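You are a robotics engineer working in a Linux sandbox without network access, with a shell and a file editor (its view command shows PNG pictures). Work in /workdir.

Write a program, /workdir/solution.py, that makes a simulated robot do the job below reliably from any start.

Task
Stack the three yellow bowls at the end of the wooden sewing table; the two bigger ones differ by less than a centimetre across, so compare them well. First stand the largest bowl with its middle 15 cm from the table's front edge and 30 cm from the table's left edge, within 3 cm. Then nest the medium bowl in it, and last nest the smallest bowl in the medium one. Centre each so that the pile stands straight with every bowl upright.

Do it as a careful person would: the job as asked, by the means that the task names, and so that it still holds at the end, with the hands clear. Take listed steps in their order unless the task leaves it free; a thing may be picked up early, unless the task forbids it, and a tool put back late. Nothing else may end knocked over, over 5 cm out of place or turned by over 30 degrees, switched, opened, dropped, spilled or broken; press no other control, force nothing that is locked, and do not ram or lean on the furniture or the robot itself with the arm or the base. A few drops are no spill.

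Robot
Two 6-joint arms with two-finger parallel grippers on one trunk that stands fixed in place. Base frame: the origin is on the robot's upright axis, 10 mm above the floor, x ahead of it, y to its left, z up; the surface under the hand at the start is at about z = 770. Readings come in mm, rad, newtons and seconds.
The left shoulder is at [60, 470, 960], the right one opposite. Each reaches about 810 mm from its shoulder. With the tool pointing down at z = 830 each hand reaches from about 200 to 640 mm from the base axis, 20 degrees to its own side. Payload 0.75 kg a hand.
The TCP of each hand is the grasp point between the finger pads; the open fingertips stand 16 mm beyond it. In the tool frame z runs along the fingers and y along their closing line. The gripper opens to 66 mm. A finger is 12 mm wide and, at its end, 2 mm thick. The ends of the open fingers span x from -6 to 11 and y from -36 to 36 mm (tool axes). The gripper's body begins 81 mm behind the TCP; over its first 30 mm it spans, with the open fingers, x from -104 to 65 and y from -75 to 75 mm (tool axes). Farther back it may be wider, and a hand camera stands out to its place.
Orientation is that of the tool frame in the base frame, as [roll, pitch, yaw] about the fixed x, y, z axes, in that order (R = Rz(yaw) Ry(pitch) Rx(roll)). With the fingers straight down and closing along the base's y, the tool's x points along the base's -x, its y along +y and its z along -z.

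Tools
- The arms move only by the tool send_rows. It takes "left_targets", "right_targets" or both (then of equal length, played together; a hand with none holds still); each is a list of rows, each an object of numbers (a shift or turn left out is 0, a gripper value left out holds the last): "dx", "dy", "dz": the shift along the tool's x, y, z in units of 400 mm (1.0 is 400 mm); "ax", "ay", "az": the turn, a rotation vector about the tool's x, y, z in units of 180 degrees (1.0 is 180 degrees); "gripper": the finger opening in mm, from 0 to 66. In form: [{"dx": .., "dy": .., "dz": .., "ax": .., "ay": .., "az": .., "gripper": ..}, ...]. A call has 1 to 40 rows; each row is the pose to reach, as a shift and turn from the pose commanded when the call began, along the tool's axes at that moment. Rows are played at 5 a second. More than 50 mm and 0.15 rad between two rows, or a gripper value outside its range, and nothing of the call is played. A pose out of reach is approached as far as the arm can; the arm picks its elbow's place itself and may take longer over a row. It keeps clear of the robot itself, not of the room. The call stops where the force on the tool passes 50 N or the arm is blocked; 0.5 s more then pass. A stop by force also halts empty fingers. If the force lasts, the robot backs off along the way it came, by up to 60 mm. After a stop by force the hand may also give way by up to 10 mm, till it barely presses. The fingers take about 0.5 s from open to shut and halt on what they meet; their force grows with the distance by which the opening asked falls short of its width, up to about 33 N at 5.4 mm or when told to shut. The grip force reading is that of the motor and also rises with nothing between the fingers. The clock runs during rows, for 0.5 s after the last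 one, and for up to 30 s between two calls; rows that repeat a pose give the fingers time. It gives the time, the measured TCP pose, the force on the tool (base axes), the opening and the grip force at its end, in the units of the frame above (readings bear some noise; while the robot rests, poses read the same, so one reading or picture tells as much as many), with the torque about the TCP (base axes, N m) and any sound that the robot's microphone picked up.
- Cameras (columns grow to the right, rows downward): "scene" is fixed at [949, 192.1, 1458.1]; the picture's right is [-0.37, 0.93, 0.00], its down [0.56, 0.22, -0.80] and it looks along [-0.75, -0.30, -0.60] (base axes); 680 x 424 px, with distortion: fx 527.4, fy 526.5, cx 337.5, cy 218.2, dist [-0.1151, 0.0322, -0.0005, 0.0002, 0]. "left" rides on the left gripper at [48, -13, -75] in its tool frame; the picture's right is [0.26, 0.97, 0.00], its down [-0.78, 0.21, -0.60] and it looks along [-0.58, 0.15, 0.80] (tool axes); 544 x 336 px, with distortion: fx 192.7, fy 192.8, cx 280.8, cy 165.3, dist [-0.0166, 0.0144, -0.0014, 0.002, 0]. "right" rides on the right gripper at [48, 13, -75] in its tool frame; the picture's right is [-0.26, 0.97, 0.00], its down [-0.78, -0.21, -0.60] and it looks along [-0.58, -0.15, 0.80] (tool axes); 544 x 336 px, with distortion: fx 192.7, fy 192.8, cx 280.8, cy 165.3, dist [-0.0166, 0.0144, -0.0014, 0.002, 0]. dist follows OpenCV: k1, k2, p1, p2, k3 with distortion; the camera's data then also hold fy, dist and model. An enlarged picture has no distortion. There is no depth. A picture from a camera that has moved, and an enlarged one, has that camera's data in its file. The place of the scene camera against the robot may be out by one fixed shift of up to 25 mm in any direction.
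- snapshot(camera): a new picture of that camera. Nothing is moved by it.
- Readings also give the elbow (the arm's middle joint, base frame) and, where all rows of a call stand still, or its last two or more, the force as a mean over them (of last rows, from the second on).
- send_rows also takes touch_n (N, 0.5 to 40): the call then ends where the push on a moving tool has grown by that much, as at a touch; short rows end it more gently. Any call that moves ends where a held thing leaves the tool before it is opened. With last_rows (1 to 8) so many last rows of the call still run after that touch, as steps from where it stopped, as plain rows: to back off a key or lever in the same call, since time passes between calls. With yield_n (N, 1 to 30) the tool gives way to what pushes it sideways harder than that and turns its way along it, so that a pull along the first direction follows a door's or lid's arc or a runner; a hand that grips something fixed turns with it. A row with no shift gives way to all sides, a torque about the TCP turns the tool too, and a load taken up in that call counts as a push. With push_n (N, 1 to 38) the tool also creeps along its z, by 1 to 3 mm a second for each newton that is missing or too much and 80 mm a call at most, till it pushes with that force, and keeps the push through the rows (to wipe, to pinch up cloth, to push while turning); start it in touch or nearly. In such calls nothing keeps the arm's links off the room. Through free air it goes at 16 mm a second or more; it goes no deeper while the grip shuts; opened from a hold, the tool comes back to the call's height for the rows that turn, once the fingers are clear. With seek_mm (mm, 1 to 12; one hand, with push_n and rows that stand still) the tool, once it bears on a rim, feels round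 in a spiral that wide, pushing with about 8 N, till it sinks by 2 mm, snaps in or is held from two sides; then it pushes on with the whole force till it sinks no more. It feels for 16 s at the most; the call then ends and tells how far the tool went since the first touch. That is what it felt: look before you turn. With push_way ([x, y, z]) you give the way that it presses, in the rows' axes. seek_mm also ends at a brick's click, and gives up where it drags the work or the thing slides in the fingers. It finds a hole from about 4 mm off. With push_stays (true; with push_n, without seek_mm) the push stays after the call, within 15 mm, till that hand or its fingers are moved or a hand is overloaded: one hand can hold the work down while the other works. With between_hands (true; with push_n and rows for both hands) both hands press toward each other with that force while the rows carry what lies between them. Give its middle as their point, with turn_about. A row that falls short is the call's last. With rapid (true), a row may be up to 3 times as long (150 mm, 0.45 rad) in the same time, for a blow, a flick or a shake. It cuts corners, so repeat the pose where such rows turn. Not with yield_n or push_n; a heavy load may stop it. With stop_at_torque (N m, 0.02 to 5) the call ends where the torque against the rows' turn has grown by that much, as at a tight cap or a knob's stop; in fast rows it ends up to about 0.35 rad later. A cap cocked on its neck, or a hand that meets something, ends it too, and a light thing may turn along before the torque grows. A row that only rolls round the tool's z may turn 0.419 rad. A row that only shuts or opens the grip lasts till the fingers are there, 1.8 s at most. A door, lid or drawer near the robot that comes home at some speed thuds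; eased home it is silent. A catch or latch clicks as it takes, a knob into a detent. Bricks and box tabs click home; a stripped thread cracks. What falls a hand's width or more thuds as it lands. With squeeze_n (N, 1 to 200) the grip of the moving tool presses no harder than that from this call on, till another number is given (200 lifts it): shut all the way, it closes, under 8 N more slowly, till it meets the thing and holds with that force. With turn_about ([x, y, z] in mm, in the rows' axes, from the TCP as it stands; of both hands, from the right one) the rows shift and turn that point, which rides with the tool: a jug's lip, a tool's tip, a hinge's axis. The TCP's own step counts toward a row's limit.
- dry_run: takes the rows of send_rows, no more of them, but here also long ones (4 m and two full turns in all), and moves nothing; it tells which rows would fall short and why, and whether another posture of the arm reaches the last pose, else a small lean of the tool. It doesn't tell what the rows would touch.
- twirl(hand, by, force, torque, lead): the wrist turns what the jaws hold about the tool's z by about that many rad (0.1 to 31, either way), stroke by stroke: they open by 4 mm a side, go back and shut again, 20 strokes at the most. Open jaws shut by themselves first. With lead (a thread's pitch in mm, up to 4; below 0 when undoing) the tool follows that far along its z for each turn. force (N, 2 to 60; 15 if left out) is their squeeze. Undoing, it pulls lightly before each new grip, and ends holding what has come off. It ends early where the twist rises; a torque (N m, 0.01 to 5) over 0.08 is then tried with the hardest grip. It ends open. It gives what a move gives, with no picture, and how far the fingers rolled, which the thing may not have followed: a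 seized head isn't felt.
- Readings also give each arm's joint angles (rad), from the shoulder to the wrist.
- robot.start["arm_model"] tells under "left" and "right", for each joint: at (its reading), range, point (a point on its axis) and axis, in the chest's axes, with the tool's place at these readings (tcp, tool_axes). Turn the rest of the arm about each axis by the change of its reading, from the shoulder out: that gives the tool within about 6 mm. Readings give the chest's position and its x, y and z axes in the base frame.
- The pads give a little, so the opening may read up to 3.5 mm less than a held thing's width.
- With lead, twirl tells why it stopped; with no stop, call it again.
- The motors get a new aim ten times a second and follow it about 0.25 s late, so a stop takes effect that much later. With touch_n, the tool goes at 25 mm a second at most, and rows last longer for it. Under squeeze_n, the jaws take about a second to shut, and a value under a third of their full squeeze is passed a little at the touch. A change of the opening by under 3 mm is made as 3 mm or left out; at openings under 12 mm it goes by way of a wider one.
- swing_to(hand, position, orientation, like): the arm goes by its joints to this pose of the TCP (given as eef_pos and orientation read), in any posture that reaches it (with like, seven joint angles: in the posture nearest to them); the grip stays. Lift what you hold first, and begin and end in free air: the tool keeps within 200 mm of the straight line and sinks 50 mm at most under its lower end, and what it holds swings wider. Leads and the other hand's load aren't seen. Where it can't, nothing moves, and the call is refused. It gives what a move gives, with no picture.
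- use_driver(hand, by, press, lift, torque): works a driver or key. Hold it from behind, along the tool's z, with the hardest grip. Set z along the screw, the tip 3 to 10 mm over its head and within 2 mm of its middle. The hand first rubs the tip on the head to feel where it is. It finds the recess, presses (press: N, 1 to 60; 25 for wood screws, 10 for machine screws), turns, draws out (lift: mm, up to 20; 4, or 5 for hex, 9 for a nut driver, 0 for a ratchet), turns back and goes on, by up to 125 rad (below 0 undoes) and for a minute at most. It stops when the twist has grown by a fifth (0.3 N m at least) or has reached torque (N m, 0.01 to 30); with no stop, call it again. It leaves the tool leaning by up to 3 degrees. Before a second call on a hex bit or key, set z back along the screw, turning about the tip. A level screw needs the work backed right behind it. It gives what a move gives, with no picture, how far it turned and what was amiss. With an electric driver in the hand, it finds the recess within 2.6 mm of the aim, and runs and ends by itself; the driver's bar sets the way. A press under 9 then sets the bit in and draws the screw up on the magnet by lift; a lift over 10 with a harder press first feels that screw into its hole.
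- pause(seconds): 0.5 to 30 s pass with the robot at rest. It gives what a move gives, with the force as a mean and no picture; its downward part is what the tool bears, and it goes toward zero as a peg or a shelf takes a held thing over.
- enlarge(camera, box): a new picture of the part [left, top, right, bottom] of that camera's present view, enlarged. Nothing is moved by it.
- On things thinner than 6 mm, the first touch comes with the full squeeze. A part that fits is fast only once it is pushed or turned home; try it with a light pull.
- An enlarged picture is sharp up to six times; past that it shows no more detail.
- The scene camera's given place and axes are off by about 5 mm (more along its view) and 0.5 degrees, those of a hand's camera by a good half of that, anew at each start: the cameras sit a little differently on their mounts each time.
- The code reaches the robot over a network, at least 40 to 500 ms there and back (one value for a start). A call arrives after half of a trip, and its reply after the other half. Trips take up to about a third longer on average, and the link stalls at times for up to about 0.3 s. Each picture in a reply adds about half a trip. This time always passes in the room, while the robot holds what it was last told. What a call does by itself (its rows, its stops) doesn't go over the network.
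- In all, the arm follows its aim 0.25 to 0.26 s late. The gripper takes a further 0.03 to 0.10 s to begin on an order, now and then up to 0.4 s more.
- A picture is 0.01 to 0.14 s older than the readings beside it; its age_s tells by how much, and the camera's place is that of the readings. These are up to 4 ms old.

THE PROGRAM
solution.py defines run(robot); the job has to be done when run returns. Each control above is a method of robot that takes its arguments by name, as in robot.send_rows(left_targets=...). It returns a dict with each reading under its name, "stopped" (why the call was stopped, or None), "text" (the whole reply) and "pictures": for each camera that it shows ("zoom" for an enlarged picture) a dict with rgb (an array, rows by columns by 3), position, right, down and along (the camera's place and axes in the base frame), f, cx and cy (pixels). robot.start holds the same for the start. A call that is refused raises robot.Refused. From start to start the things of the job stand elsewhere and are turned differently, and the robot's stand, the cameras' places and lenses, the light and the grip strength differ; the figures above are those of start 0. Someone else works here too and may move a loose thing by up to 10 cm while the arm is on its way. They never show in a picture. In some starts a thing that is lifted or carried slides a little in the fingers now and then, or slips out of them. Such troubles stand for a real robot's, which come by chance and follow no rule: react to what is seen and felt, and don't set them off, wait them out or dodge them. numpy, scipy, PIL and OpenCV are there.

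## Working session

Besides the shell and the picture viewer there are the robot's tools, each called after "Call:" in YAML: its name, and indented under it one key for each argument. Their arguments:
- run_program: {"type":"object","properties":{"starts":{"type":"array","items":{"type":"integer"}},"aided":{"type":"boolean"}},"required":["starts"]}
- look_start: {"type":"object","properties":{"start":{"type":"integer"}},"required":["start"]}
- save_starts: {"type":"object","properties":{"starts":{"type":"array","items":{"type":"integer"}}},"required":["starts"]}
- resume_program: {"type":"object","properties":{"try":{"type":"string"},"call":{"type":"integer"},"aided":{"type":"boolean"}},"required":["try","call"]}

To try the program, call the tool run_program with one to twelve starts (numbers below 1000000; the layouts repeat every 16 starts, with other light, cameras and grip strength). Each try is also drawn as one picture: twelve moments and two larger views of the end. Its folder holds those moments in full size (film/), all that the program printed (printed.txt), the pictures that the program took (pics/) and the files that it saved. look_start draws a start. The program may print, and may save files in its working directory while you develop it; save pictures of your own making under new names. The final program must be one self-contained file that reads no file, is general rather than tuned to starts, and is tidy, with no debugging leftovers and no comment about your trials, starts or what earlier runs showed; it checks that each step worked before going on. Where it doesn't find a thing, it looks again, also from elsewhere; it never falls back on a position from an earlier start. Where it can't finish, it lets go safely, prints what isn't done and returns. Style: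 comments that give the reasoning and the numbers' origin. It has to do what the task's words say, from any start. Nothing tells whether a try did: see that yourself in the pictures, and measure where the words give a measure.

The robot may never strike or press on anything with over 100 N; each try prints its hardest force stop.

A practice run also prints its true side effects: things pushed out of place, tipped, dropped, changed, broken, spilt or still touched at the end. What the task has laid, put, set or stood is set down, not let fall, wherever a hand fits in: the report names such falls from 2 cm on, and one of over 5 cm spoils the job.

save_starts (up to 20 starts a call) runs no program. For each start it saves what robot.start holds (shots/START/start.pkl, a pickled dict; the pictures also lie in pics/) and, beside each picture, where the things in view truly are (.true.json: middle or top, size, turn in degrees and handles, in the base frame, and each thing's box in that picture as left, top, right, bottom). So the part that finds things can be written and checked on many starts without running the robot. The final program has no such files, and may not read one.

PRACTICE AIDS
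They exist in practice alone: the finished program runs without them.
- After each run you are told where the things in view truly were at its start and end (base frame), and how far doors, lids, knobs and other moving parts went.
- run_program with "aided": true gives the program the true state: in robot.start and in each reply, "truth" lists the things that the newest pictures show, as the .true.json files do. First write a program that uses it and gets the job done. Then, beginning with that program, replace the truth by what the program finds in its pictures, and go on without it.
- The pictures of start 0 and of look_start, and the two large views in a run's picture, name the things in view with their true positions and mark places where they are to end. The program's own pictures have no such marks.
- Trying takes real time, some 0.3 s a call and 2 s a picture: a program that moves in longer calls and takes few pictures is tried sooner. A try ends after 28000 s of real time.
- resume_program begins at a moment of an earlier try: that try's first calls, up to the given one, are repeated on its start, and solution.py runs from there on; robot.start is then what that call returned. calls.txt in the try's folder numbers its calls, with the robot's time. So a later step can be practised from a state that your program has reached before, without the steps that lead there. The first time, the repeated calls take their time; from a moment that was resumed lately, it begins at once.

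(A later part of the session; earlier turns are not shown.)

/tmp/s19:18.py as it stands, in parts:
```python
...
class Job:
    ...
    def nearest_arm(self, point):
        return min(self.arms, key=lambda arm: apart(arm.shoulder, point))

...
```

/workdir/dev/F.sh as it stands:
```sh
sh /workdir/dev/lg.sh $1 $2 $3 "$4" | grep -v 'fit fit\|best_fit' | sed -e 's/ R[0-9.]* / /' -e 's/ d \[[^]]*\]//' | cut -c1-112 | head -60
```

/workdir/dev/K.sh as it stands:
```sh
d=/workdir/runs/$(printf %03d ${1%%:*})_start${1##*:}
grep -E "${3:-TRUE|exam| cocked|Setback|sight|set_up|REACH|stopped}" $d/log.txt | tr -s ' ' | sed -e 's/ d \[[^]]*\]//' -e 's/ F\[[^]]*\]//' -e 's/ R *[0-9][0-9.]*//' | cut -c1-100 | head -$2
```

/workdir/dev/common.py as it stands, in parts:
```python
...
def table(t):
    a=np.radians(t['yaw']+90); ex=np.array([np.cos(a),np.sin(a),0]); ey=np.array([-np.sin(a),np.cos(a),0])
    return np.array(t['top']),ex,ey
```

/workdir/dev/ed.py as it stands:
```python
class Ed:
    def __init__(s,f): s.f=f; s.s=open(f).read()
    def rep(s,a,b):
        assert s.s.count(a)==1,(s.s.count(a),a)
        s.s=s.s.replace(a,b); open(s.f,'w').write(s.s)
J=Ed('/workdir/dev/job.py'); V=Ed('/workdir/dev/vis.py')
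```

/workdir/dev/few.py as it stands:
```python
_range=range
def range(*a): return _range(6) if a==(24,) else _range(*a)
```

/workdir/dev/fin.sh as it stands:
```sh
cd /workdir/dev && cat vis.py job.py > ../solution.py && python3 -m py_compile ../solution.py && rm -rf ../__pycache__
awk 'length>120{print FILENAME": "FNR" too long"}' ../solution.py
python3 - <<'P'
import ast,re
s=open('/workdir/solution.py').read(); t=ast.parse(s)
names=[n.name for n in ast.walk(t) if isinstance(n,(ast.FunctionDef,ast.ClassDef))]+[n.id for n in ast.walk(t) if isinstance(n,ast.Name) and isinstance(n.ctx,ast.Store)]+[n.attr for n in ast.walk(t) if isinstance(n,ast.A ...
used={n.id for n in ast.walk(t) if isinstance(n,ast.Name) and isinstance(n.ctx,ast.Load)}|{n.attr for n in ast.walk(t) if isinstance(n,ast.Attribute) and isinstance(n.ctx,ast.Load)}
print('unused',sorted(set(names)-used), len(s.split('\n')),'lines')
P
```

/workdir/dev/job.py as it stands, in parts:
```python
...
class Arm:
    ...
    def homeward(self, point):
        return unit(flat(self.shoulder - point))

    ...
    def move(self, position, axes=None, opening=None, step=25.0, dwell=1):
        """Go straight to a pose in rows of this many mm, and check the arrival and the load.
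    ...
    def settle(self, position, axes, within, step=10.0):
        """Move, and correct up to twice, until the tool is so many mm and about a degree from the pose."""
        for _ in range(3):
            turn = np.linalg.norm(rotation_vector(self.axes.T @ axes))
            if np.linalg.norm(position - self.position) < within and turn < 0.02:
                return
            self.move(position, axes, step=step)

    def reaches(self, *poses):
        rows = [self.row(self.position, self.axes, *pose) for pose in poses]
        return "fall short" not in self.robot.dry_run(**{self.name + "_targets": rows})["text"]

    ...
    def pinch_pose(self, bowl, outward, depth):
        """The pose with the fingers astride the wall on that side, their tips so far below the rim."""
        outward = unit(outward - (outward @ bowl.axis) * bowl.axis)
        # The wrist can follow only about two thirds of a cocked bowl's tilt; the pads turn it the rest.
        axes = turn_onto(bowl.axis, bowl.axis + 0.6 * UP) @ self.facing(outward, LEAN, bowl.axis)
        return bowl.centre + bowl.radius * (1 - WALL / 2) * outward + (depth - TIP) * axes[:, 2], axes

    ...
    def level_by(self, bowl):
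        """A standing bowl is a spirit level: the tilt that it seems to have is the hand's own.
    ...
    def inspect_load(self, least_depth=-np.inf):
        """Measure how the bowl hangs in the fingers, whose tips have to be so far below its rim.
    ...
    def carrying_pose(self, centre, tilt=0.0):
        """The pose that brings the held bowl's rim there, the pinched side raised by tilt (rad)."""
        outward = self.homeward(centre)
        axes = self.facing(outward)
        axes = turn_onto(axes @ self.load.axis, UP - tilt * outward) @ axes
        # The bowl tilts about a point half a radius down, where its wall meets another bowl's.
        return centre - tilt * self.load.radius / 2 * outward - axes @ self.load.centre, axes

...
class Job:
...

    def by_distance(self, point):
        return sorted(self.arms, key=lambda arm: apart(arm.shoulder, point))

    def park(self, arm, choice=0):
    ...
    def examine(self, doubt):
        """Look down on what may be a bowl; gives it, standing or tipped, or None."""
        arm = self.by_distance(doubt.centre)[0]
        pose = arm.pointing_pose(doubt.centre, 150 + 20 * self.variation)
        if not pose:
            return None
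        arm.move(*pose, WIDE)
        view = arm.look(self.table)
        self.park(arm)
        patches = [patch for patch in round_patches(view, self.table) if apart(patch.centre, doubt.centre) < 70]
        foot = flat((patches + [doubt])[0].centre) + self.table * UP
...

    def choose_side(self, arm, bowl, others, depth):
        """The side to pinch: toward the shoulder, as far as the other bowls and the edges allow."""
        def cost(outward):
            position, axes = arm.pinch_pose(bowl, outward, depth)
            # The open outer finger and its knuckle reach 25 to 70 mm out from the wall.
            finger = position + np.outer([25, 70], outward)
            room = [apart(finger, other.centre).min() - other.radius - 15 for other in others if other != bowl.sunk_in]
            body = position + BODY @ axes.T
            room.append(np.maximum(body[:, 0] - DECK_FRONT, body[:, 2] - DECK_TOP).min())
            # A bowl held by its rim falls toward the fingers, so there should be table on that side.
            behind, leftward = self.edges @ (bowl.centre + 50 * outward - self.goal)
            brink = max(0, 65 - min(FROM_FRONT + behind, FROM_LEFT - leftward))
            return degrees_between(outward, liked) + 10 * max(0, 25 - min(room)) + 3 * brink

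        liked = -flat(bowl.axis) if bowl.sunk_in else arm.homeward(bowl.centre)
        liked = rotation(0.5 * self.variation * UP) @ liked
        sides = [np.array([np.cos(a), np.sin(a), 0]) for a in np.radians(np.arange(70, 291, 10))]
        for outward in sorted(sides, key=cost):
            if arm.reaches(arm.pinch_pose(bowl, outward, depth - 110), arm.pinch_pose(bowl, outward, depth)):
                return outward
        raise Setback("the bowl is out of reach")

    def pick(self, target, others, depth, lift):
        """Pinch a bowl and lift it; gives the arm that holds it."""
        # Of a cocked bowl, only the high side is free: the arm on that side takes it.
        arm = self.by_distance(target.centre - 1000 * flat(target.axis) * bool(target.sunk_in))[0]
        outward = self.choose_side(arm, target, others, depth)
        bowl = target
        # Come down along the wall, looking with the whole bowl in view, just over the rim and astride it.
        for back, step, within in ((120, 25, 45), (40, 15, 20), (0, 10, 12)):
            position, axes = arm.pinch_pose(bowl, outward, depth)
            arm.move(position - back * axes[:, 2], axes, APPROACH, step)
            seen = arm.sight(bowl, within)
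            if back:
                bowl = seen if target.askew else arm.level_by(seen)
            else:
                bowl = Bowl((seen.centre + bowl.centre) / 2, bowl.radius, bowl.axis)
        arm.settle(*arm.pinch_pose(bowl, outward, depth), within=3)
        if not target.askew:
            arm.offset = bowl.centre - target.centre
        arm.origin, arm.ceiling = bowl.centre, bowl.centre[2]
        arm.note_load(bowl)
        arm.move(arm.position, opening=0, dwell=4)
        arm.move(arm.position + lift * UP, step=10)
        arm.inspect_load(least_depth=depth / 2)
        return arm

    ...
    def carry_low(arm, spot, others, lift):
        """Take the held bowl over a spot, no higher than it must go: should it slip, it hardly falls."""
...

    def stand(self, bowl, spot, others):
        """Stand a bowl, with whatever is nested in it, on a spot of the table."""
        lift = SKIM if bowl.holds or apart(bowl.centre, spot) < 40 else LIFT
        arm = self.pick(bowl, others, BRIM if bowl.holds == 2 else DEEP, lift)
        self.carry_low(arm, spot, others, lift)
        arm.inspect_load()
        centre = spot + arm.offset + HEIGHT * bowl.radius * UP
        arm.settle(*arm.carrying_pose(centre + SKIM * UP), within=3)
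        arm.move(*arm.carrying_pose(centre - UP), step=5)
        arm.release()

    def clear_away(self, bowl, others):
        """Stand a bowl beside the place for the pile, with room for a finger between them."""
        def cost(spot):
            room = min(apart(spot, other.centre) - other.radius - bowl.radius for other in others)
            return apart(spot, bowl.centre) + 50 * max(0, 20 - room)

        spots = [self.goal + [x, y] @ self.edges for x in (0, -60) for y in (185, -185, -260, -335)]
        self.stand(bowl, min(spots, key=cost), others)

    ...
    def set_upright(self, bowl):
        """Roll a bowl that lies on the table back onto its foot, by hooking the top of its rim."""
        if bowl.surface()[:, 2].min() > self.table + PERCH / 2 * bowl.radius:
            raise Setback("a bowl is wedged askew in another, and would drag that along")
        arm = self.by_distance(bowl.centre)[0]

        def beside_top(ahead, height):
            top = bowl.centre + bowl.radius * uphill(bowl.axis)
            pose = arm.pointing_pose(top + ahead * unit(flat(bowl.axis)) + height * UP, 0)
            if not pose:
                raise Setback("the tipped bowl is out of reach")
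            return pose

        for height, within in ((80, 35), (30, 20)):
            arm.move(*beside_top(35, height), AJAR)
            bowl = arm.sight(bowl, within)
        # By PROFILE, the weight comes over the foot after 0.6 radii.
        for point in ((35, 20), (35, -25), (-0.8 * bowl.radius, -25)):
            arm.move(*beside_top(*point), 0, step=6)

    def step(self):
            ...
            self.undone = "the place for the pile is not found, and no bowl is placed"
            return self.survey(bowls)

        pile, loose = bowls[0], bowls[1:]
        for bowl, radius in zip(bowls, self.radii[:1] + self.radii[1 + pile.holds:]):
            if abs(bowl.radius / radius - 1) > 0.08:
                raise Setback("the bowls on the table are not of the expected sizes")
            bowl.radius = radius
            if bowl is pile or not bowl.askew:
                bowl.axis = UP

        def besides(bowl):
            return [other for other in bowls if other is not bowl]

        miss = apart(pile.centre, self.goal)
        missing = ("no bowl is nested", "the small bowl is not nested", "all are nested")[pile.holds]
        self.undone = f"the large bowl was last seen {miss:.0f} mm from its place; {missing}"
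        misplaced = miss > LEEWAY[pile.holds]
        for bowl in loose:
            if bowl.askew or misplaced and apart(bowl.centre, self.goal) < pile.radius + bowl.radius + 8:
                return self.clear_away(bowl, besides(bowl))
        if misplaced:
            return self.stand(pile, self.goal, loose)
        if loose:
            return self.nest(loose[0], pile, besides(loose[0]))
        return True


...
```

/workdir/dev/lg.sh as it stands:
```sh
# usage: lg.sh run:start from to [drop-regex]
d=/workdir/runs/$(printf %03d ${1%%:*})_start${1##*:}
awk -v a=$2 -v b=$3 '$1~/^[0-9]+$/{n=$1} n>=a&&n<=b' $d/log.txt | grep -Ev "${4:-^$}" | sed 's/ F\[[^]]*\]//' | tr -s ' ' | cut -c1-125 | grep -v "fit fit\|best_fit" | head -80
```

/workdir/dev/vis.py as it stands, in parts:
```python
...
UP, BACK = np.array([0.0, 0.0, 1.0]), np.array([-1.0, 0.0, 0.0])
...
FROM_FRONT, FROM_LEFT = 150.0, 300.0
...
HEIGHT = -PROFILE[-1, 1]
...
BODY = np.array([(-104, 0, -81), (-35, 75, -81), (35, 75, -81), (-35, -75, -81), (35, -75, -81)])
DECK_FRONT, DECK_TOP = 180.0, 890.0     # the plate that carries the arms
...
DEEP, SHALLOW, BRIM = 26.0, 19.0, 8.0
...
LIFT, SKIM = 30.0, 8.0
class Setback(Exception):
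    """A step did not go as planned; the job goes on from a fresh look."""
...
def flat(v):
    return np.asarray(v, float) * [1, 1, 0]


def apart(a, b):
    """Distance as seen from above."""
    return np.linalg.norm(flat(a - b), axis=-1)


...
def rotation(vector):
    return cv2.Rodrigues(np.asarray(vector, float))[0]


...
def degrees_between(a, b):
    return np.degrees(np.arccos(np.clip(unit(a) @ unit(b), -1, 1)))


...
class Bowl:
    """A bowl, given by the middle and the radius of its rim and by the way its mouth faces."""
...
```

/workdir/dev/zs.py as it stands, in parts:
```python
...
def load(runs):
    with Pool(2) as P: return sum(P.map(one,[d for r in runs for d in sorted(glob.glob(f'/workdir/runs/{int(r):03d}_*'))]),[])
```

Call:
resume_program:
  try: "038_start10"
  call: 82
  aided: true

```text
start 10: the program ran to its end; ended at 196 s after 146 calls; force stops 0; side effects: bowl tipped; picture: runs/040_start10/film.png
truly, at the start (base frame, mm): large bowl middle [508.0, -205.0, 825.0], turned 89.0 degrees; sewing table top top [528.0, -1115.0, 780.0], turned -91.0 degrees; medium bowl middle [411.0, 189.0, 823.0], turned -120.0 degrees; small bowl middle [346.0, -181.0, 813.0], turned 70.0 degrees; marking chalk middle [599.0, -217.0, 784.0], turned 49.0 degrees; coat button middle [617.0, -275.0, 783.0], turned 113.0 degrees; pattern weight middle [617.0, -316.0, 799.0], turned 89.0 degrees; pattern weight middle [636.0, -376.0, 799.0], turned 89.0 degrees; pattern weight middle [615.0, -436.0, 799.0], turned 89.0 degrees; hem piece middle [616.0, -14.0, 781.0], its own corners [[699.0, -88.0, 781.0], [704.0, 49.0, 781.0], [537.0, 58.0, 781.0], [532.0, -79.0, 782.0]], 100% lying open
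truly, at the end (base frame, mm): large bowl middle [431.0, -14.0, 825.0], turned 117.0 degrees; sewing table top top [528.0, -1115.0, 780.0], turned -91.0 degrees; medium bowl middle [438.0, 0.0, 875.0], turned -146.0 degrees; small bowl middle [346.0, -181.0, 813.0], turned 70.0 degrees; pattern weight middle [615.0, -436.0, 799.0], turned 89.0 degrees; pattern weight middle [617.0, -316.0, 799.0], turned 89.0 degrees; pattern weight middle [636.0, -376.0, 799.0], turned 89.0 degrees; coat button middle [617.0, -275.0, 783.0], turned 113.0 degrees; marking chalk middle [599.0, -217.0, 784.0], turned 49.0 degrees; tracing sheet middle [634.0, -596.0, 781.0], its own corners [[723.0, -667.0, 780.0], [724.0, -527.0, 780.0], [544.0, -525.0, 780.0], [543.0, -665.0, 781.0]], 100% lying open
truly, parts that move: hand crank machine crank turns from 0 (shut) to 360 (open) degrees: 0 at the start, 0 to 0 on the way, 0 at the end; hand crank machine bobbin drawer slides from 0 (shut) to 55 (open) mm: 0 at the start, 0 to 0 on the way, 0 at the end; light pad key slides from 0 (shut) to 3 (open) mm: -0 at the start, -0 to -0 on the way, -0 at the end; zippers drawer slides from 0 (shut) to 328 (open) mm: 53.9 at the start, 53.9 to 53.9 on the way, 53.9 at the end; hand crank machine needle bar slides from 0 (shut) to 24 (open) mm: 0 at the start, 0 to 0 on the way, 0 at the end; hand crank machine foot lever turns from 0 (shut) to 50 (open) degrees: 0 at the start, 0 to 0 on the way, 0 at the end; hand crank machine presser foot slides from 0 (shut) to 13 (open) mm: 0 at the start, 0 to 0 on the way, 0 at the end
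Setback: the bowl is out of reach.
Setback: the bowl is out of reach.
Setback: the bowl is out of reach.
Setback: the bowl is out of reach.
Setback: the bowl is out of reach.
Not done: the large bowl was last seen 4 mm from its place; no bowl is nested.
```

```bash
cd /workdir/dev; sh F.sh 40:10 0 30 'park|close_up' | head -30; python3 mkrun.py 38:8 few.py
```

```text
 TRUE l [431 -14 825] tilt 0 foot 780 73.25
 TRUE m [438 0 875] tilt 51 foot 832 69.5
 TRUE s [ 346 -181 813] tilt 0 foot 780 55.75
 3 fit find_cocked [430.4 -16.9 867.1] tilt [0. 0.] m0.72 s1.00 l err [-0.6 -2.9 -0.8]
 3 cocked [424.8 -31.5 903.5] axis [-31.5 -69.3 64.8] m1.00 s0.65
 stock [([430, -17], 74.0, 0, False), ([425, -32], 70.5, 0, True), ([347, -184], 56.0, 0, False)]
Setback: the bowl is out of reach.
 29 fit find_cocked [430.6 -16.9 867.1] tilt [0. 0.] m0.72 s1.00 l err [-0.4 -2.9 -0.8]
 29 cocked [424.6 -31.5 903.6] axis [-31.4 -69.2 65. ] m0.98 s0.65
 stock [([431, -17], 74.0, 0, False), ([425, -32], 70.5, 0, True), ([347, -184], 56.0, 0, False)]
Setback: the bowl is out of reach.
```

Call:
resume_program:
  try: "038_start8"
  call: 190
  aided: true

```text
start 8: the program ran to its end; ended at 578 s after 120 calls; force stops 0; side effects: none; picture: runs/041_start8/film.png
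truly, at the start (base frame, mm): large bowl middle [512.0, -182.0, 821.0], turned 84.0 degrees; sewing table top top [445.0, -1090.0, 775.0], turned -96.0 degrees; medium bowl middle [476.0, 222.0, 819.0], turned -68.0 degrees; small bowl middle [365.0, -146.0, 809.0], turned 84.0 degrees; marking chalk middle [601.0, -202.0, 779.0], turned -137.0 degrees; coat button middle [614.0, -263.0, 777.0], turned 107.0 degrees; pattern weight middle [610.0, -303.0, 794.0], turned 84.0 degrees
truly, at the end (base frame, mm): large bowl middle [451.0, 4.0, 821.0], turned 91.0 degrees; sewing table top top [445.0, -1090.0, 775.0], turned -96.0 degrees; medium bowl middle [451.0, 4.0, 828.0], turned -37.0 degrees; small bowl middle [447.0, 5.0, 824.0], turned 53.0 degrees; pattern weight middle [597.0, -423.0, 794.0], turned 84.0 degrees; pattern weight middle [623.0, -365.0, 794.0], turned 84.0 degrees; tracing sheet middle [600.0, -584.0, 775.0], its own corners [[682.0, -663.0, 775.0], [696.0, -524.0, 775.0], [518.0, -505.0, 775.0], [503.0, -644.0, 776.0]], 100% lying open; pattern weight middle [610.0, -303.0, 794.0], turned 84.0 degrees; coat button middle [614.0, -263.0, 777.0], turned 107.0 degrees
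truly, parts that move: hand crank machine crank turns from 0 (shut) to 360 (open) degrees: 0 at the start, 0 to 0 on the way, 0 at the end; presser feet drawer slides from 0 (shut) to 328 (open) mm: 0 at the start, 0 to 0 on the way, 0 at the end; hand crank machine bobbin drawer slides from 0 (shut) to 55 (open) mm: 0 at the start, 0 to 0 on the way, 0 at the end; light pad key slides from 0 (shut) to 3 (open) mm: -0 at the start, -0 to -0 on the way, -0 at the end; hand crank machine needle bar slides from 0 (shut) to 24 (open) mm: 0 at the start, 0 to 0 on the way, 0 at the end; zippers drawer slides from 0 (shut) to 328 (open) mm: 0 at the start, 0 to 0 on the way, 0 at the end; hand crank machine feed dog slides from -3 (shut) to 3 (open) mm: 0 at the start, 0 to 0 on the way, 0 at the end; hand crank machine foot lever turns from 0 (shut) to 50 (open) degrees: 0 at the start, 0 to 0 on the way, 0 at the end
Setback: the right arm fell short (no reason given).
Setback: the right arm fell short (no reason given).
Done: the three bowls stand nested at their place.
```

```bash
cd /workdir/dev; sh K.sh 41:8 24
```

```text
 TRUE l [437 32 821] tilt 0 foot 776
 TRUE m [437 32 828] tilt 0 foot 784
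 TRUE s [511 -56 817] tilt 24 foot 783
 15 t375 r examine<_e n25 at [ 492 -108 996] err [ 2.6 -1.8 -11.6] w65.6 
 17 t380 r park<examine n17 at [ 320 -440 1039] err [ 0.3 -0.1 3.6] w65.6 
 17 fit examine [504.6 -58. 841.9] axis [-30.9 -32.9 89.2] m0.90 s1.00
 20 fit sight [521.4 -73.8 826.5] tilt [-13. -18.8] m0.73 s0.89 s err [ 18. -6.9 -21. ]
Setback: the right arm fell short (no reason given).
Setback: the right arm fell short (no reason given).
 TRUE l [439 34 821] tilt 0 foot 776
 TRUE m [439 34 828] tilt 0 foot 784
 TRUE s [508 -59 817] tilt 23 foot 783
 38 t430 l examine<_e n26 at [ 479 78 1026] err [ 5.8 3.5 -16. ] w65.6 
 40 t435 l park<examine n17 at [ 318 440 1038] err [-1.6 0.3 2. ] w65.6 
 40 fit examine [435.4 24.2 868.8] axis [ 2.4 2.4 99.9] m0.88 s0.79
 42 t444 r examine<_e n24 at [ 495 -137 1000] err [ 4.4 -5.2 -10.8] w65.6 
 44 t449 r park<examine n16 at [ 319 -438 1037] err [-1.2 2.4 1. ] w65.6 
 44 fit examine [502.9 -62.5 847.5] axis [-18. -38.6 90.5] m0.88 s1.00
 47 fit sight [512.5 -72.3 848.4] tilt [ -5.2 -23.8] m0.62 s0.83 s err [7.5 0.5 1.2]
 49 fit sight [523.7 -78.5 847.3] tilt [ 3.5 -24.3] m0.79 s0.72 s err [13.7 -5.3 0.3]
 51 fit sight [525.7 -80.9 850.9] tilt [ 11.1 -23.8] m0.90 s0.74 s err [11.2 -8.1 4.3]
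 TRUE s [504 -67 827] tilt 21 foot 793
 TRUE s [ 429 -167 904] tilt 5 foot 870
 TRUE s [ 423 -165 828] tilt 7 foot 794
```

```bash
cd /workdir/dev; sed -n '/^ 18 \|^ 19 /,/^ 25 /p' ../runs/041_start8/log.txt | grep -v close_up | tr -s ' ' | cut -c1-130 | head -12; python3 - <<'E'
import pickle,re
L=pickle.load(open('/workdir/runs/040_start10/log.pkl','rb'))
D=[(i,l[2]['text']) for i,l in enumerate(L) if l[0]=='dry_run' and 'fall' in l[2]['text']]
for i,t in D[:14:2]: print(i,t[27:230])
L=pickle.load(open('/workdir/runs/041_start8/log.pkl','rb'))
for i in (19,21,22): print(L[i][2]['right_joint angles'],L[i][2]['right_orientation'])
E
```

```text
 19 t387 r pick<stand n16 at [ 425 -132 903] err [ 1. -4.6 -8.6] w43.6 F[-10 -11 0] 
 20 fit sight [521.4 -73.8 826.5] R57.7 tilt [-13. -18.8] d [ 16.8 -15.8 -15.4] m0.73 s0.89 s err [ 18. -6.9 -21. ]
 21 t390 r pick<stand n7 at [ 479 -104 872] err [ 9.1 11.5 40.5] w44.2 F[-20 -15 26] 
Setback: the right arm fell short (no reason given).
 22 t393 l park<take_stock n10 at [ 318 441 1032] err [-1.7 1.4 -3.4] w65.6 F[-10 3 -5] 
 23 t396 r park<take_stock n9 at [ 450 -127 946] err [ -3.9 -0.6 -39.8] w43.6 F[ -2 -1 -10] 
Setback: the right arm fell short (no reason given).
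 24 t398 r park<take_stock n4 at [ 441 -135 987] err [0.6 0.2 1.4] w43.6 F[ 0 0 -10] 
 25 t402 r park<take_stock n15 at [ 318 -439 1039] err [-2.1 1.3 2.9] w65.6 F[13 2 4] 
5  row 1, 2 (row 1: joint 5 at its end (1 is at the shoulder); short by 104.0 mm and 0.419 rad; no clear posture reaches the last pose from here; it does with the tool turned by [-0.14, -0.471, -0.157] rad
7  row 1, 2 (row 1: the arm is stretched; short by 51.0 mm and 0.157 rad; another posture of the arm reaches the last pose)
9  row 1, 2 (row 1: the arm is stretched; short by 27.0 mm and 0.07 rad; another posture of the arm reaches the last pose)
11  row 1, 2 (row 1: the arm is stretched; short by 24.0 mm and 0.052 rad; another posture of the arm reaches the last pose)
13  row 1, 2 (row 1: the arm is stretched; short by 31.0 mm and 0.052 rad; another posture of the arm reaches the last pose)
15  row 1, 2 (row 1: the arm is stretched; short by 44.0 mm and 0.07 rad; another posture of the arm reaches the last pose)
17  row 1, 2 (row 1: the arm is stretched; short by 63.0 mm and 0.087 rad; no clear posture reaches the last pose from here; it does with the tool turned by [0.035, -0.454, -0.244] rad about the base axes)
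[0.75, 0.286, 0.0, 1.824, -0.017, 0.518, -1.477] [-2.63, 0.033, -0.895]
[0.695, 0.485, 0.0, 1.646, 0.15, 0.435, -1.674] [-2.56, 0.074, -0.869]
[0.695, 0.485, 0.0, 1.644, 0.15, 0.435, -1.676] [-2.561, 0.072, -0.869]
```

```bash
cd /workdir/dev; python3 - <<'E'
from ed import *
a=J.s[J.s.index('    def choose_side'):J.s.index('        # Come down along the wall')]
J.rep(a,'''    def choose_grip(self, bowl, others, depth):
        """The arm, and the side for it to pinch: toward its shoulder, as far as bowls and edges allow."""
        def cost(grip):
            arm, outward = grip
            liked = rotation(0.5 * self.variation * UP) @ (-flat(bowl.axis) if bowl.askew else arm.homeward(bowl.centre))
            if bowl.askew:      # only the high side of a cocked bowl is free, and either arm may reach it better
                return degrees_between(outward, liked)
            position, axes = arm.pinch_pose(bowl, outward, depth)
            # The open outer finger and its knuckle reach 25 to 70 mm out from the wall.
            finger = position + np.outer([25, 70], outward)
            room = [apart(finger, other.centre).min() - other.radius - 15 for other in others]
            body = position + BODY @ axes.T
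            room.append(np.maximum(body[:, 0] - DECK_FRONT, body[:, 2] - DECK_TOP).min())
            # A bowl held by its rim falls toward the fingers, so there should be table on that side.
            behind, leftward = self.edges @ (bowl.centre + 50 * outward - self.goal)
            brink = max(0, 65 - min(FROM_FRONT + behind, FROM_LEFT - leftward))
            return degrees_between(outward, liked) + 10 * max(0, 25 - min(room)) + 3 * brink

        arms = self.arms if bowl.askew else [self.nearest_arm(bowl)]
        grips = [(arm, rotation(angle * UP) @ BACK) for arm in arms for angle in np.radians(np.arange(-110, 111, 10))]
        for arm, outward in sorted(grips, key=cost):
            if arm.reaches(arm.pinch_pose(bowl, outward, depth - 110), arm.pinch_pose(bowl, outward, depth)):
                return arm, outward
        raise Setback("the bowl is out of reach")

    def pick(self, target, others, depth, lift):
        """Pinch a bowl and lift it; gives the arm that holds it."""
        # Which way a bowl leans on the table is hard to tell, so it is taken as upright.
        bowl = target if target.sunk_in else Bowl(target.centre, target.radius)
        arm, outward = self.choose_grip(bowl, others, depth)
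''')
J.rep("bowl = seen if target.askew else arm.level_by(seen)","bowl = seen if target.sunk_in else arm.level_by(seen)")
J.rep('''    def by_distance(self, point):
        return sorted(self.arms, key=lambda arm: apart(arm.shoulder, point))
''','''    def nearest_arm(self, bowl):
        return min(self.arms, key=lambda arm: apart(arm.shoulder, bowl.centre))
''')
J.rep("self.by_distance(doubt.centre)[0]","self.nearest_arm(doubt)")
J.rep("self.by_distance(bowl.centre)[0]","self.nearest_arm(bowl)")
J.rep("""
            if bowl is pile or not bowl.askew:
                bowl.axis = UP""","")
J.rep('''    def stand(self, bowl, spot, others):
        """Stand a bowl, with whatever is nested in it, on a spot of the table."""
        lift = SKIM if bowl.holds or apart(bowl.centre, spot) < 40 else LIFT
        arm = self.pick(bowl, others, BRIM if bowl.holds == 2 else DEEP, lift)
        self.carry_low(arm, spot, others, lift)
        arm.inspect_load()
        centre = spot + arm.offset + HEIGHT * bowl.radius * UP
        arm.settle(*arm.carrying_pose(centre + SKIM * UP), within=3)
        arm.move(*arm.carrying_pose(centre - UP), step=5)
''','''    def stand(self, bowl, spots, others):
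        """Stand a bowl, with whatever is nested in it, on the first of these spots that is in reach."""
        lift = SKIM if bowl.holds or apart(bowl.centre, spots[0]) < 40 else LIFT
        arm = self.pick(bowl, others, BRIM if bowl.holds == 2 else DEEP, lift)
        to_rim = arm.offset + HEIGHT * bowl.radius * UP
        spot = next((spot for spot in spots if arm.reaches(arm.carrying_pose(spot + to_rim))), spots[0])
        self.carry_low(arm, spot, others, lift)
        arm.inspect_load()
        arm.settle(*arm.carrying_pose(spot + to_rim + SKIM * UP), within=3)
        arm.move(*arm.carrying_pose(spot + to_rim - UP), step=5)
''')
J.rep("self.stand(bowl, min(spots, key=cost), others)","self.stand(bowl, sorted(spots, key=cost), others)")
J.rep("self.stand(pile, self.goal, loose)","self.stand(pile, [self.goal], loose)")
J.rep('''            liked = rotation(0.5 * self.variation * UP) @ (-flat(bowl.axis) if bowl.askew else arm.homeward(bowl.centre))
            if bowl.askew:      # only the high side of a cocked bowl is free, and either arm may reach it better
                return degrees_between(outward, liked)
''','''            if bowl.askew:      # only the high side of a cocked bowl is free, whichever arm reaches it
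                return degrees_between(outward, aside @ -flat(bowl.axis))
''')
J.rep('''            return degrees_between(outward, liked) + 10 * max(0, 25 - min(room)) + 3 * brink

''','''            return degrees_between(outward, aside @ arm.homeward(bowl.centre)) + 10 * max(0, 25 - min(room)) + 3 * brink

        aside = rotation(0.5 * self.variation * UP)
''')
E
sh fin.sh; python3 mkrun.py 38:10 few.py
```

```text
unused ['_', '__init__', 'run'] 1134 lines
```

Call:
resume_program:
  try: "038_start10"
  call: 82
  aided: true

```text
start 10: the program ran to its end; ended at 234 s after 73 calls; force stops 0; side effects: none; picture: runs/042_start10/film.png
truly, at the start (base frame, mm): large bowl middle [508.0, -205.0, 825.0], turned 89.0 degrees; sewing table top top [528.0, -1115.0, 780.0], turned -91.0 degrees; medium bowl middle [411.0, 189.0, 823.0], turned -120.0 degrees; small bowl middle [346.0, -181.0, 813.0], turned 70.0 degrees; marking chalk middle [599.0, -217.0, 784.0], turned 49.0 degrees; coat button middle [617.0, -275.0, 783.0], turned 113.0 degrees; pattern weight middle [617.0, -316.0, 799.0], turned 89.0 degrees; pattern weight middle [636.0, -376.0, 799.0], turned 89.0 degrees; pattern weight middle [615.0, -436.0, 799.0], turned 89.0 degrees; hem piece middle [616.0, -14.0, 781.0], its own corners [[699.0, -88.0, 781.0], [704.0, 49.0, 781.0], [537.0, 58.0, 781.0], [532.0, -79.0, 782.0]], 100% lying open
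truly, at the end (base frame, mm): large bowl middle [429.0, -14.0, 825.0], turned 170.0 degrees; sewing table top top [528.0, -1115.0, 780.0], turned -91.0 degrees; medium bowl middle [429.0, -14.0, 831.0], turned -116.0 degrees; small bowl middle [428.0, -12.0, 828.0], turned 31.0 degrees; pattern weight middle [615.0, -436.0, 799.0], turned 89.0 degrees; pattern weight middle [617.0, -316.0, 799.0], turned 89.0 degrees; pattern weight middle [636.0, -376.0, 799.0], turned 89.0 degrees; coat button middle [617.0, -275.0, 783.0], turned 113.0 degrees; tracing sheet middle [634.0, -596.0, 781.0], its own corners [[723.0, -667.0, 780.0], [724.0, -527.0, 780.0], [544.0, -525.0, 780.0], [543.0, -665.0, 781.0]], 100% lying open; marking chalk middle [599.0, -217.0, 784.0], turned 49.0 degrees
truly, parts that move: hand crank machine bobbin drawer slides from 0 (shut) to 55 (open) mm: 0 at the start, 0 to 0 on the way, 0 at the end; hand crank machine foot lever turns from 0 (shut) to 50 (open) degrees: 0 at the start, 0 to 0 on the way, 0 at the end; hand crank machine presser foot slides from 0 (shut) to 13 (open) mm: 0 at the start, 0 to 0 on the way, 0 at the end; hand crank machine needle bar slides from 0 (shut) to 24 (open) mm: 0 at the start, 0 to 0 on the way, 0 at the end; hand crank machine crank turns from 0 (shut) to 360 (open) degrees: 0 at the start, 0 to 0 on the way, 0 at the end
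Setback: the bowl has slid toward the fingertips.
Done: the three bowls stand nested at their place.
```

```bash
cd /workdir/dev; sh F.sh 42:10 4 40 'park|close_up' | head -26; python3 mkrun.py 38:8 few.py
```

```text
 stock [([430, -17], 74.0, 0, False), ([424, -32], 70.5, 0, True), ([347, -184], 56.0, 0, False)]
 7 t131 r pick<stand n21 at [ 417 -15 1052] err [-2.4 1.6 -8. ] w44.0 
 8 fit sight [426.7 -28.8 899.1] tilt [-17.9 -41.1] m0.81 s0.70 m err [ 1.4 0.5 -1.3]
 9 t133 r pick<stand n7 at [430 5 982] err [-2.6 0.5 0.6] w44.0 
 10 fit sight [425.1 -27.6 900.2] tilt [-19.6 -41. ] m0.79 s0.68 m err [1. 1.6 0.3]
 11 t135 r pick<stand n5 at [436 15 944] err [ 1.4 -2.1 -0.3] w44.0 
 12 fit sight [424.8 -26.8 899.8] tilt [-20.5 -41. ] m0.84 s0.57 m err [1.5 2.5 0.3]
 13 t138 r pick<stand n5 at [434 16 935] err [-2.5 0.7 -9.3] w4.8 
 14 t140 r pick<stand n5 at [435 17 968] err [1.5 0.8 2.7] w4.8 
 TRUE l [411 -25 825] tilt 0 foot 780 73.25
 TRUE m [424 -27 908] tilt 30 foot 866 69.5
 15 fit load [417.5 -40.1 930.9] tilt [-13. -25.2] m0.55 s0.54 m err [ 2.8 4.9 -12.6]
Setback: the bowl has slid toward the fingertips.
 16 t142 r put_back<run n6 at [434 16 931] err [-1.4 -1. -3.1] w4.8 
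 TRUE l [411 -27 826] tilt 3 foot 782 73.25
 TRUE m [422 -28 872] tilt 29 foot 830 69.5
 18 t145 r release<release n5 at [434 16 931] err [ 0.1 -0.1 0. ] w15.6 
 19 t147 r release<release n8 at [430 10 984] err [0.3 0.9 3.5] w15.6 
 TRUE l [411 -27 825] tilt 0 foot 780 73.25
 TRUE m [411 -27 831] tilt 0 foot 788 69.5
 22 fit find_cocked [409.7 -30.4 867.1] tilt [0. 0.] m0.99 s1.00 l err [-1.3 -3.4 -0.8]
 stock [([410, -30], 74.3, 1, False), ([347, -184], 56.0, 0, False)]
 25 t159 r pick<stand n16 at [323 -85 962] err [ -1.1 -5.6 -11.8] w44.0 
 26 fit seek [415.5 -23.9 869.3] tilt [-0. -0.4] m0.94 s0.81
 27 t162 r pick<stand n6 at [347 -62 899] err [0. 2. 1.1] w44.0 
 28 fit sight [412.7 -23. 869.3] tilt [-1.5 1.4] m0.92 s0.79 l err [2.8 2.9 1.4]
```

Call:
resume_program:
  try: "038_start8"
  call: 190
  aided: true

```text
start 8: the program ran to its end; ended at 516 s after 99 calls; force stops 0; side effects: none; picture: runs/043_start8/film.png
truly, at the start (base frame, mm): large bowl middle [512.0, -182.0, 821.0], turned 84.0 degrees; sewing table top top [445.0, -1090.0, 775.0], turned -96.0 degrees; medium bowl middle [476.0, 222.0, 819.0], turned -68.0 degrees; small bowl middle [365.0, -146.0, 809.0], turned 84.0 degrees; marking chalk middle [601.0, -202.0, 779.0], turned -137.0 degrees; coat button middle [614.0, -263.0, 777.0], turned 107.0 degrees; pattern weight middle [610.0, -303.0, 794.0], turned 84.0 degrees
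truly, at the end (base frame, mm): large bowl middle [450.0, -1.0, 821.0], turned 91.0 degrees; sewing table top top [445.0, -1090.0, 775.0], turned -96.0 degrees; medium bowl middle [449.0, -1.0, 828.0], turned -37.0 degrees; small bowl middle [449.0, 3.0, 824.0], turned 76.0 degrees; pattern weight middle [597.0, -423.0, 794.0], turned 84.0 degrees; pattern weight middle [623.0, -365.0, 794.0], turned 84.0 degrees; tracing sheet middle [600.0, -584.0, 775.0], its own corners [[682.0, -663.0, 775.0], [696.0, -524.0, 775.0], [518.0, -505.0, 775.0], [503.0, -644.0, 776.0]], 100% lying open; pattern weight middle [610.0, -303.0, 794.0], turned 84.0 degrees; coat button middle [614.0, -263.0, 777.0], turned 107.0 degrees
truly, parts that move: hand crank machine bobbin drawer slides from 0 (shut) to 55 (open) mm: 0 at the start, 0 to 0 on the way, 0 at the end; presser feet drawer slides from 0 (shut) to 328 (open) mm: 0 at the start, 0 to 0 on the way, 0 at the end; hand crank machine needle bar slides from 0 (shut) to 24 (open) mm: 0 at the start, 0 to 0 on the way, 0 at the end; hand crank machine presser foot slides from 0 (shut) to 13 (open) mm: 0 at the start, 0 to 0 on the way, 0 at the end; hand crank machine feed dog slides from -3 (shut) to 3 (open) mm: 0 at the start, 0 to 0 on the way, 0 at the end; hand crank machine crank turns from 0 (shut) to 360 (open) degrees: 0 at the start, 0 to 0 on the way, 0 at the end
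Done: the three bowls stand nested at their place.
```

```bash
cd /workdir/dev; sh F.sh 43:8 17 40 'park|close_up' | head -26
```

```text
 17 fit examine [503.1 -58.2 842.9] axis [-37.4 -25.2 89.3] m0.89 s1.00
 stock [([440, 28], 77.1, 1, False), ([503, -58], 57.7, 0, False)]
 19 t386 r pick<stand n16 at [ 441 -114 940] err [ 1.8 -2.4 -9.2] w43.6 
 20 fit seek [520.2 -75.6 857.8] tilt [ 0.4 -2.6] m0.72 s0.84
 21 t389 r pick<stand n6 at [ 470 -117 887] err [-1.9 2.2 0.9] w43.6 
 22 fit sight [525.1 -76.1 850.6] tilt [0.8 0.3] m0.70 s0.81 s err [ 13.6 -20.3 0.4]
 23 t392 r pick<stand n6 at [ 482 -110 841] err [-1.5 0.6 -0.4] w43.6 
 24 fit sight [524.5 -73.7 840.7] tilt [ 0.9 -0.4] m0.78 s0.78 s err [ 12.9 -17.5 -9.6]
 25 t394 r settle<pick n2 at [ 483 -110 836] err [-0.4 -0.6 -0.3] w43.6 
 26 t396 r pick<stand n5 at [ 483 -110 836] err [0.3 0.1 0. ] w5.2 
 27 t398 r pick<stand n5 at [ 482 -114 852] err [ -1.2 -3.6 -14.1] w5.2 
 TRUE s [508 -62 831] tilt 23 foot 797 57.75
 28 fit load [524.2 -76.1 852.5] tilt [1.6 0.6] m0.72 s0.53 s err [ 15.3 -14.5 -11.8]
 depth 18
 30 t401 r carry_low<stand n4 at [ 483 -114 894] err [ 0.7 -0.9 0.6] w5.2 
 31 t403 r carry_low<stand n8 at [ 391 -209 920] err [-0.9 1.9 5.7] w5.0 
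 TRUE l [438 32 821] tilt 0 foot 776 75.5
 TRUE m [438 32 828] tilt 0 foot 784 71.5
 TRUE s [ 419 -160 901] tilt 22 foot 867 57.75
 32 fit load [ 433.3 -172.2 922.4] tilt [ 0.5 -0.2] m0.63 s0.53 s err [ 14. -12.2 -11.9]
 depth 18
 33 t407 r settle<stand n9 at [ 393 -211 853] err [1.7 0.1 3. ] w5.0 
 34 t408 r settle<stand n2 at [ 392 -211 849] err [ 1. 0. -0.5] w5.0 
 35 t409 r stand<clear_away n3 at [ 392 -212 841] err [ 0.2 -0.4 0.6] w5.0 
 TRUE s [ 418 -159 821] tilt 22 foot 787 57.75
 37 t412 r release<release n5 at [ 391 -210 842] err [-0.6 2.2 0.4] w16.4 
```

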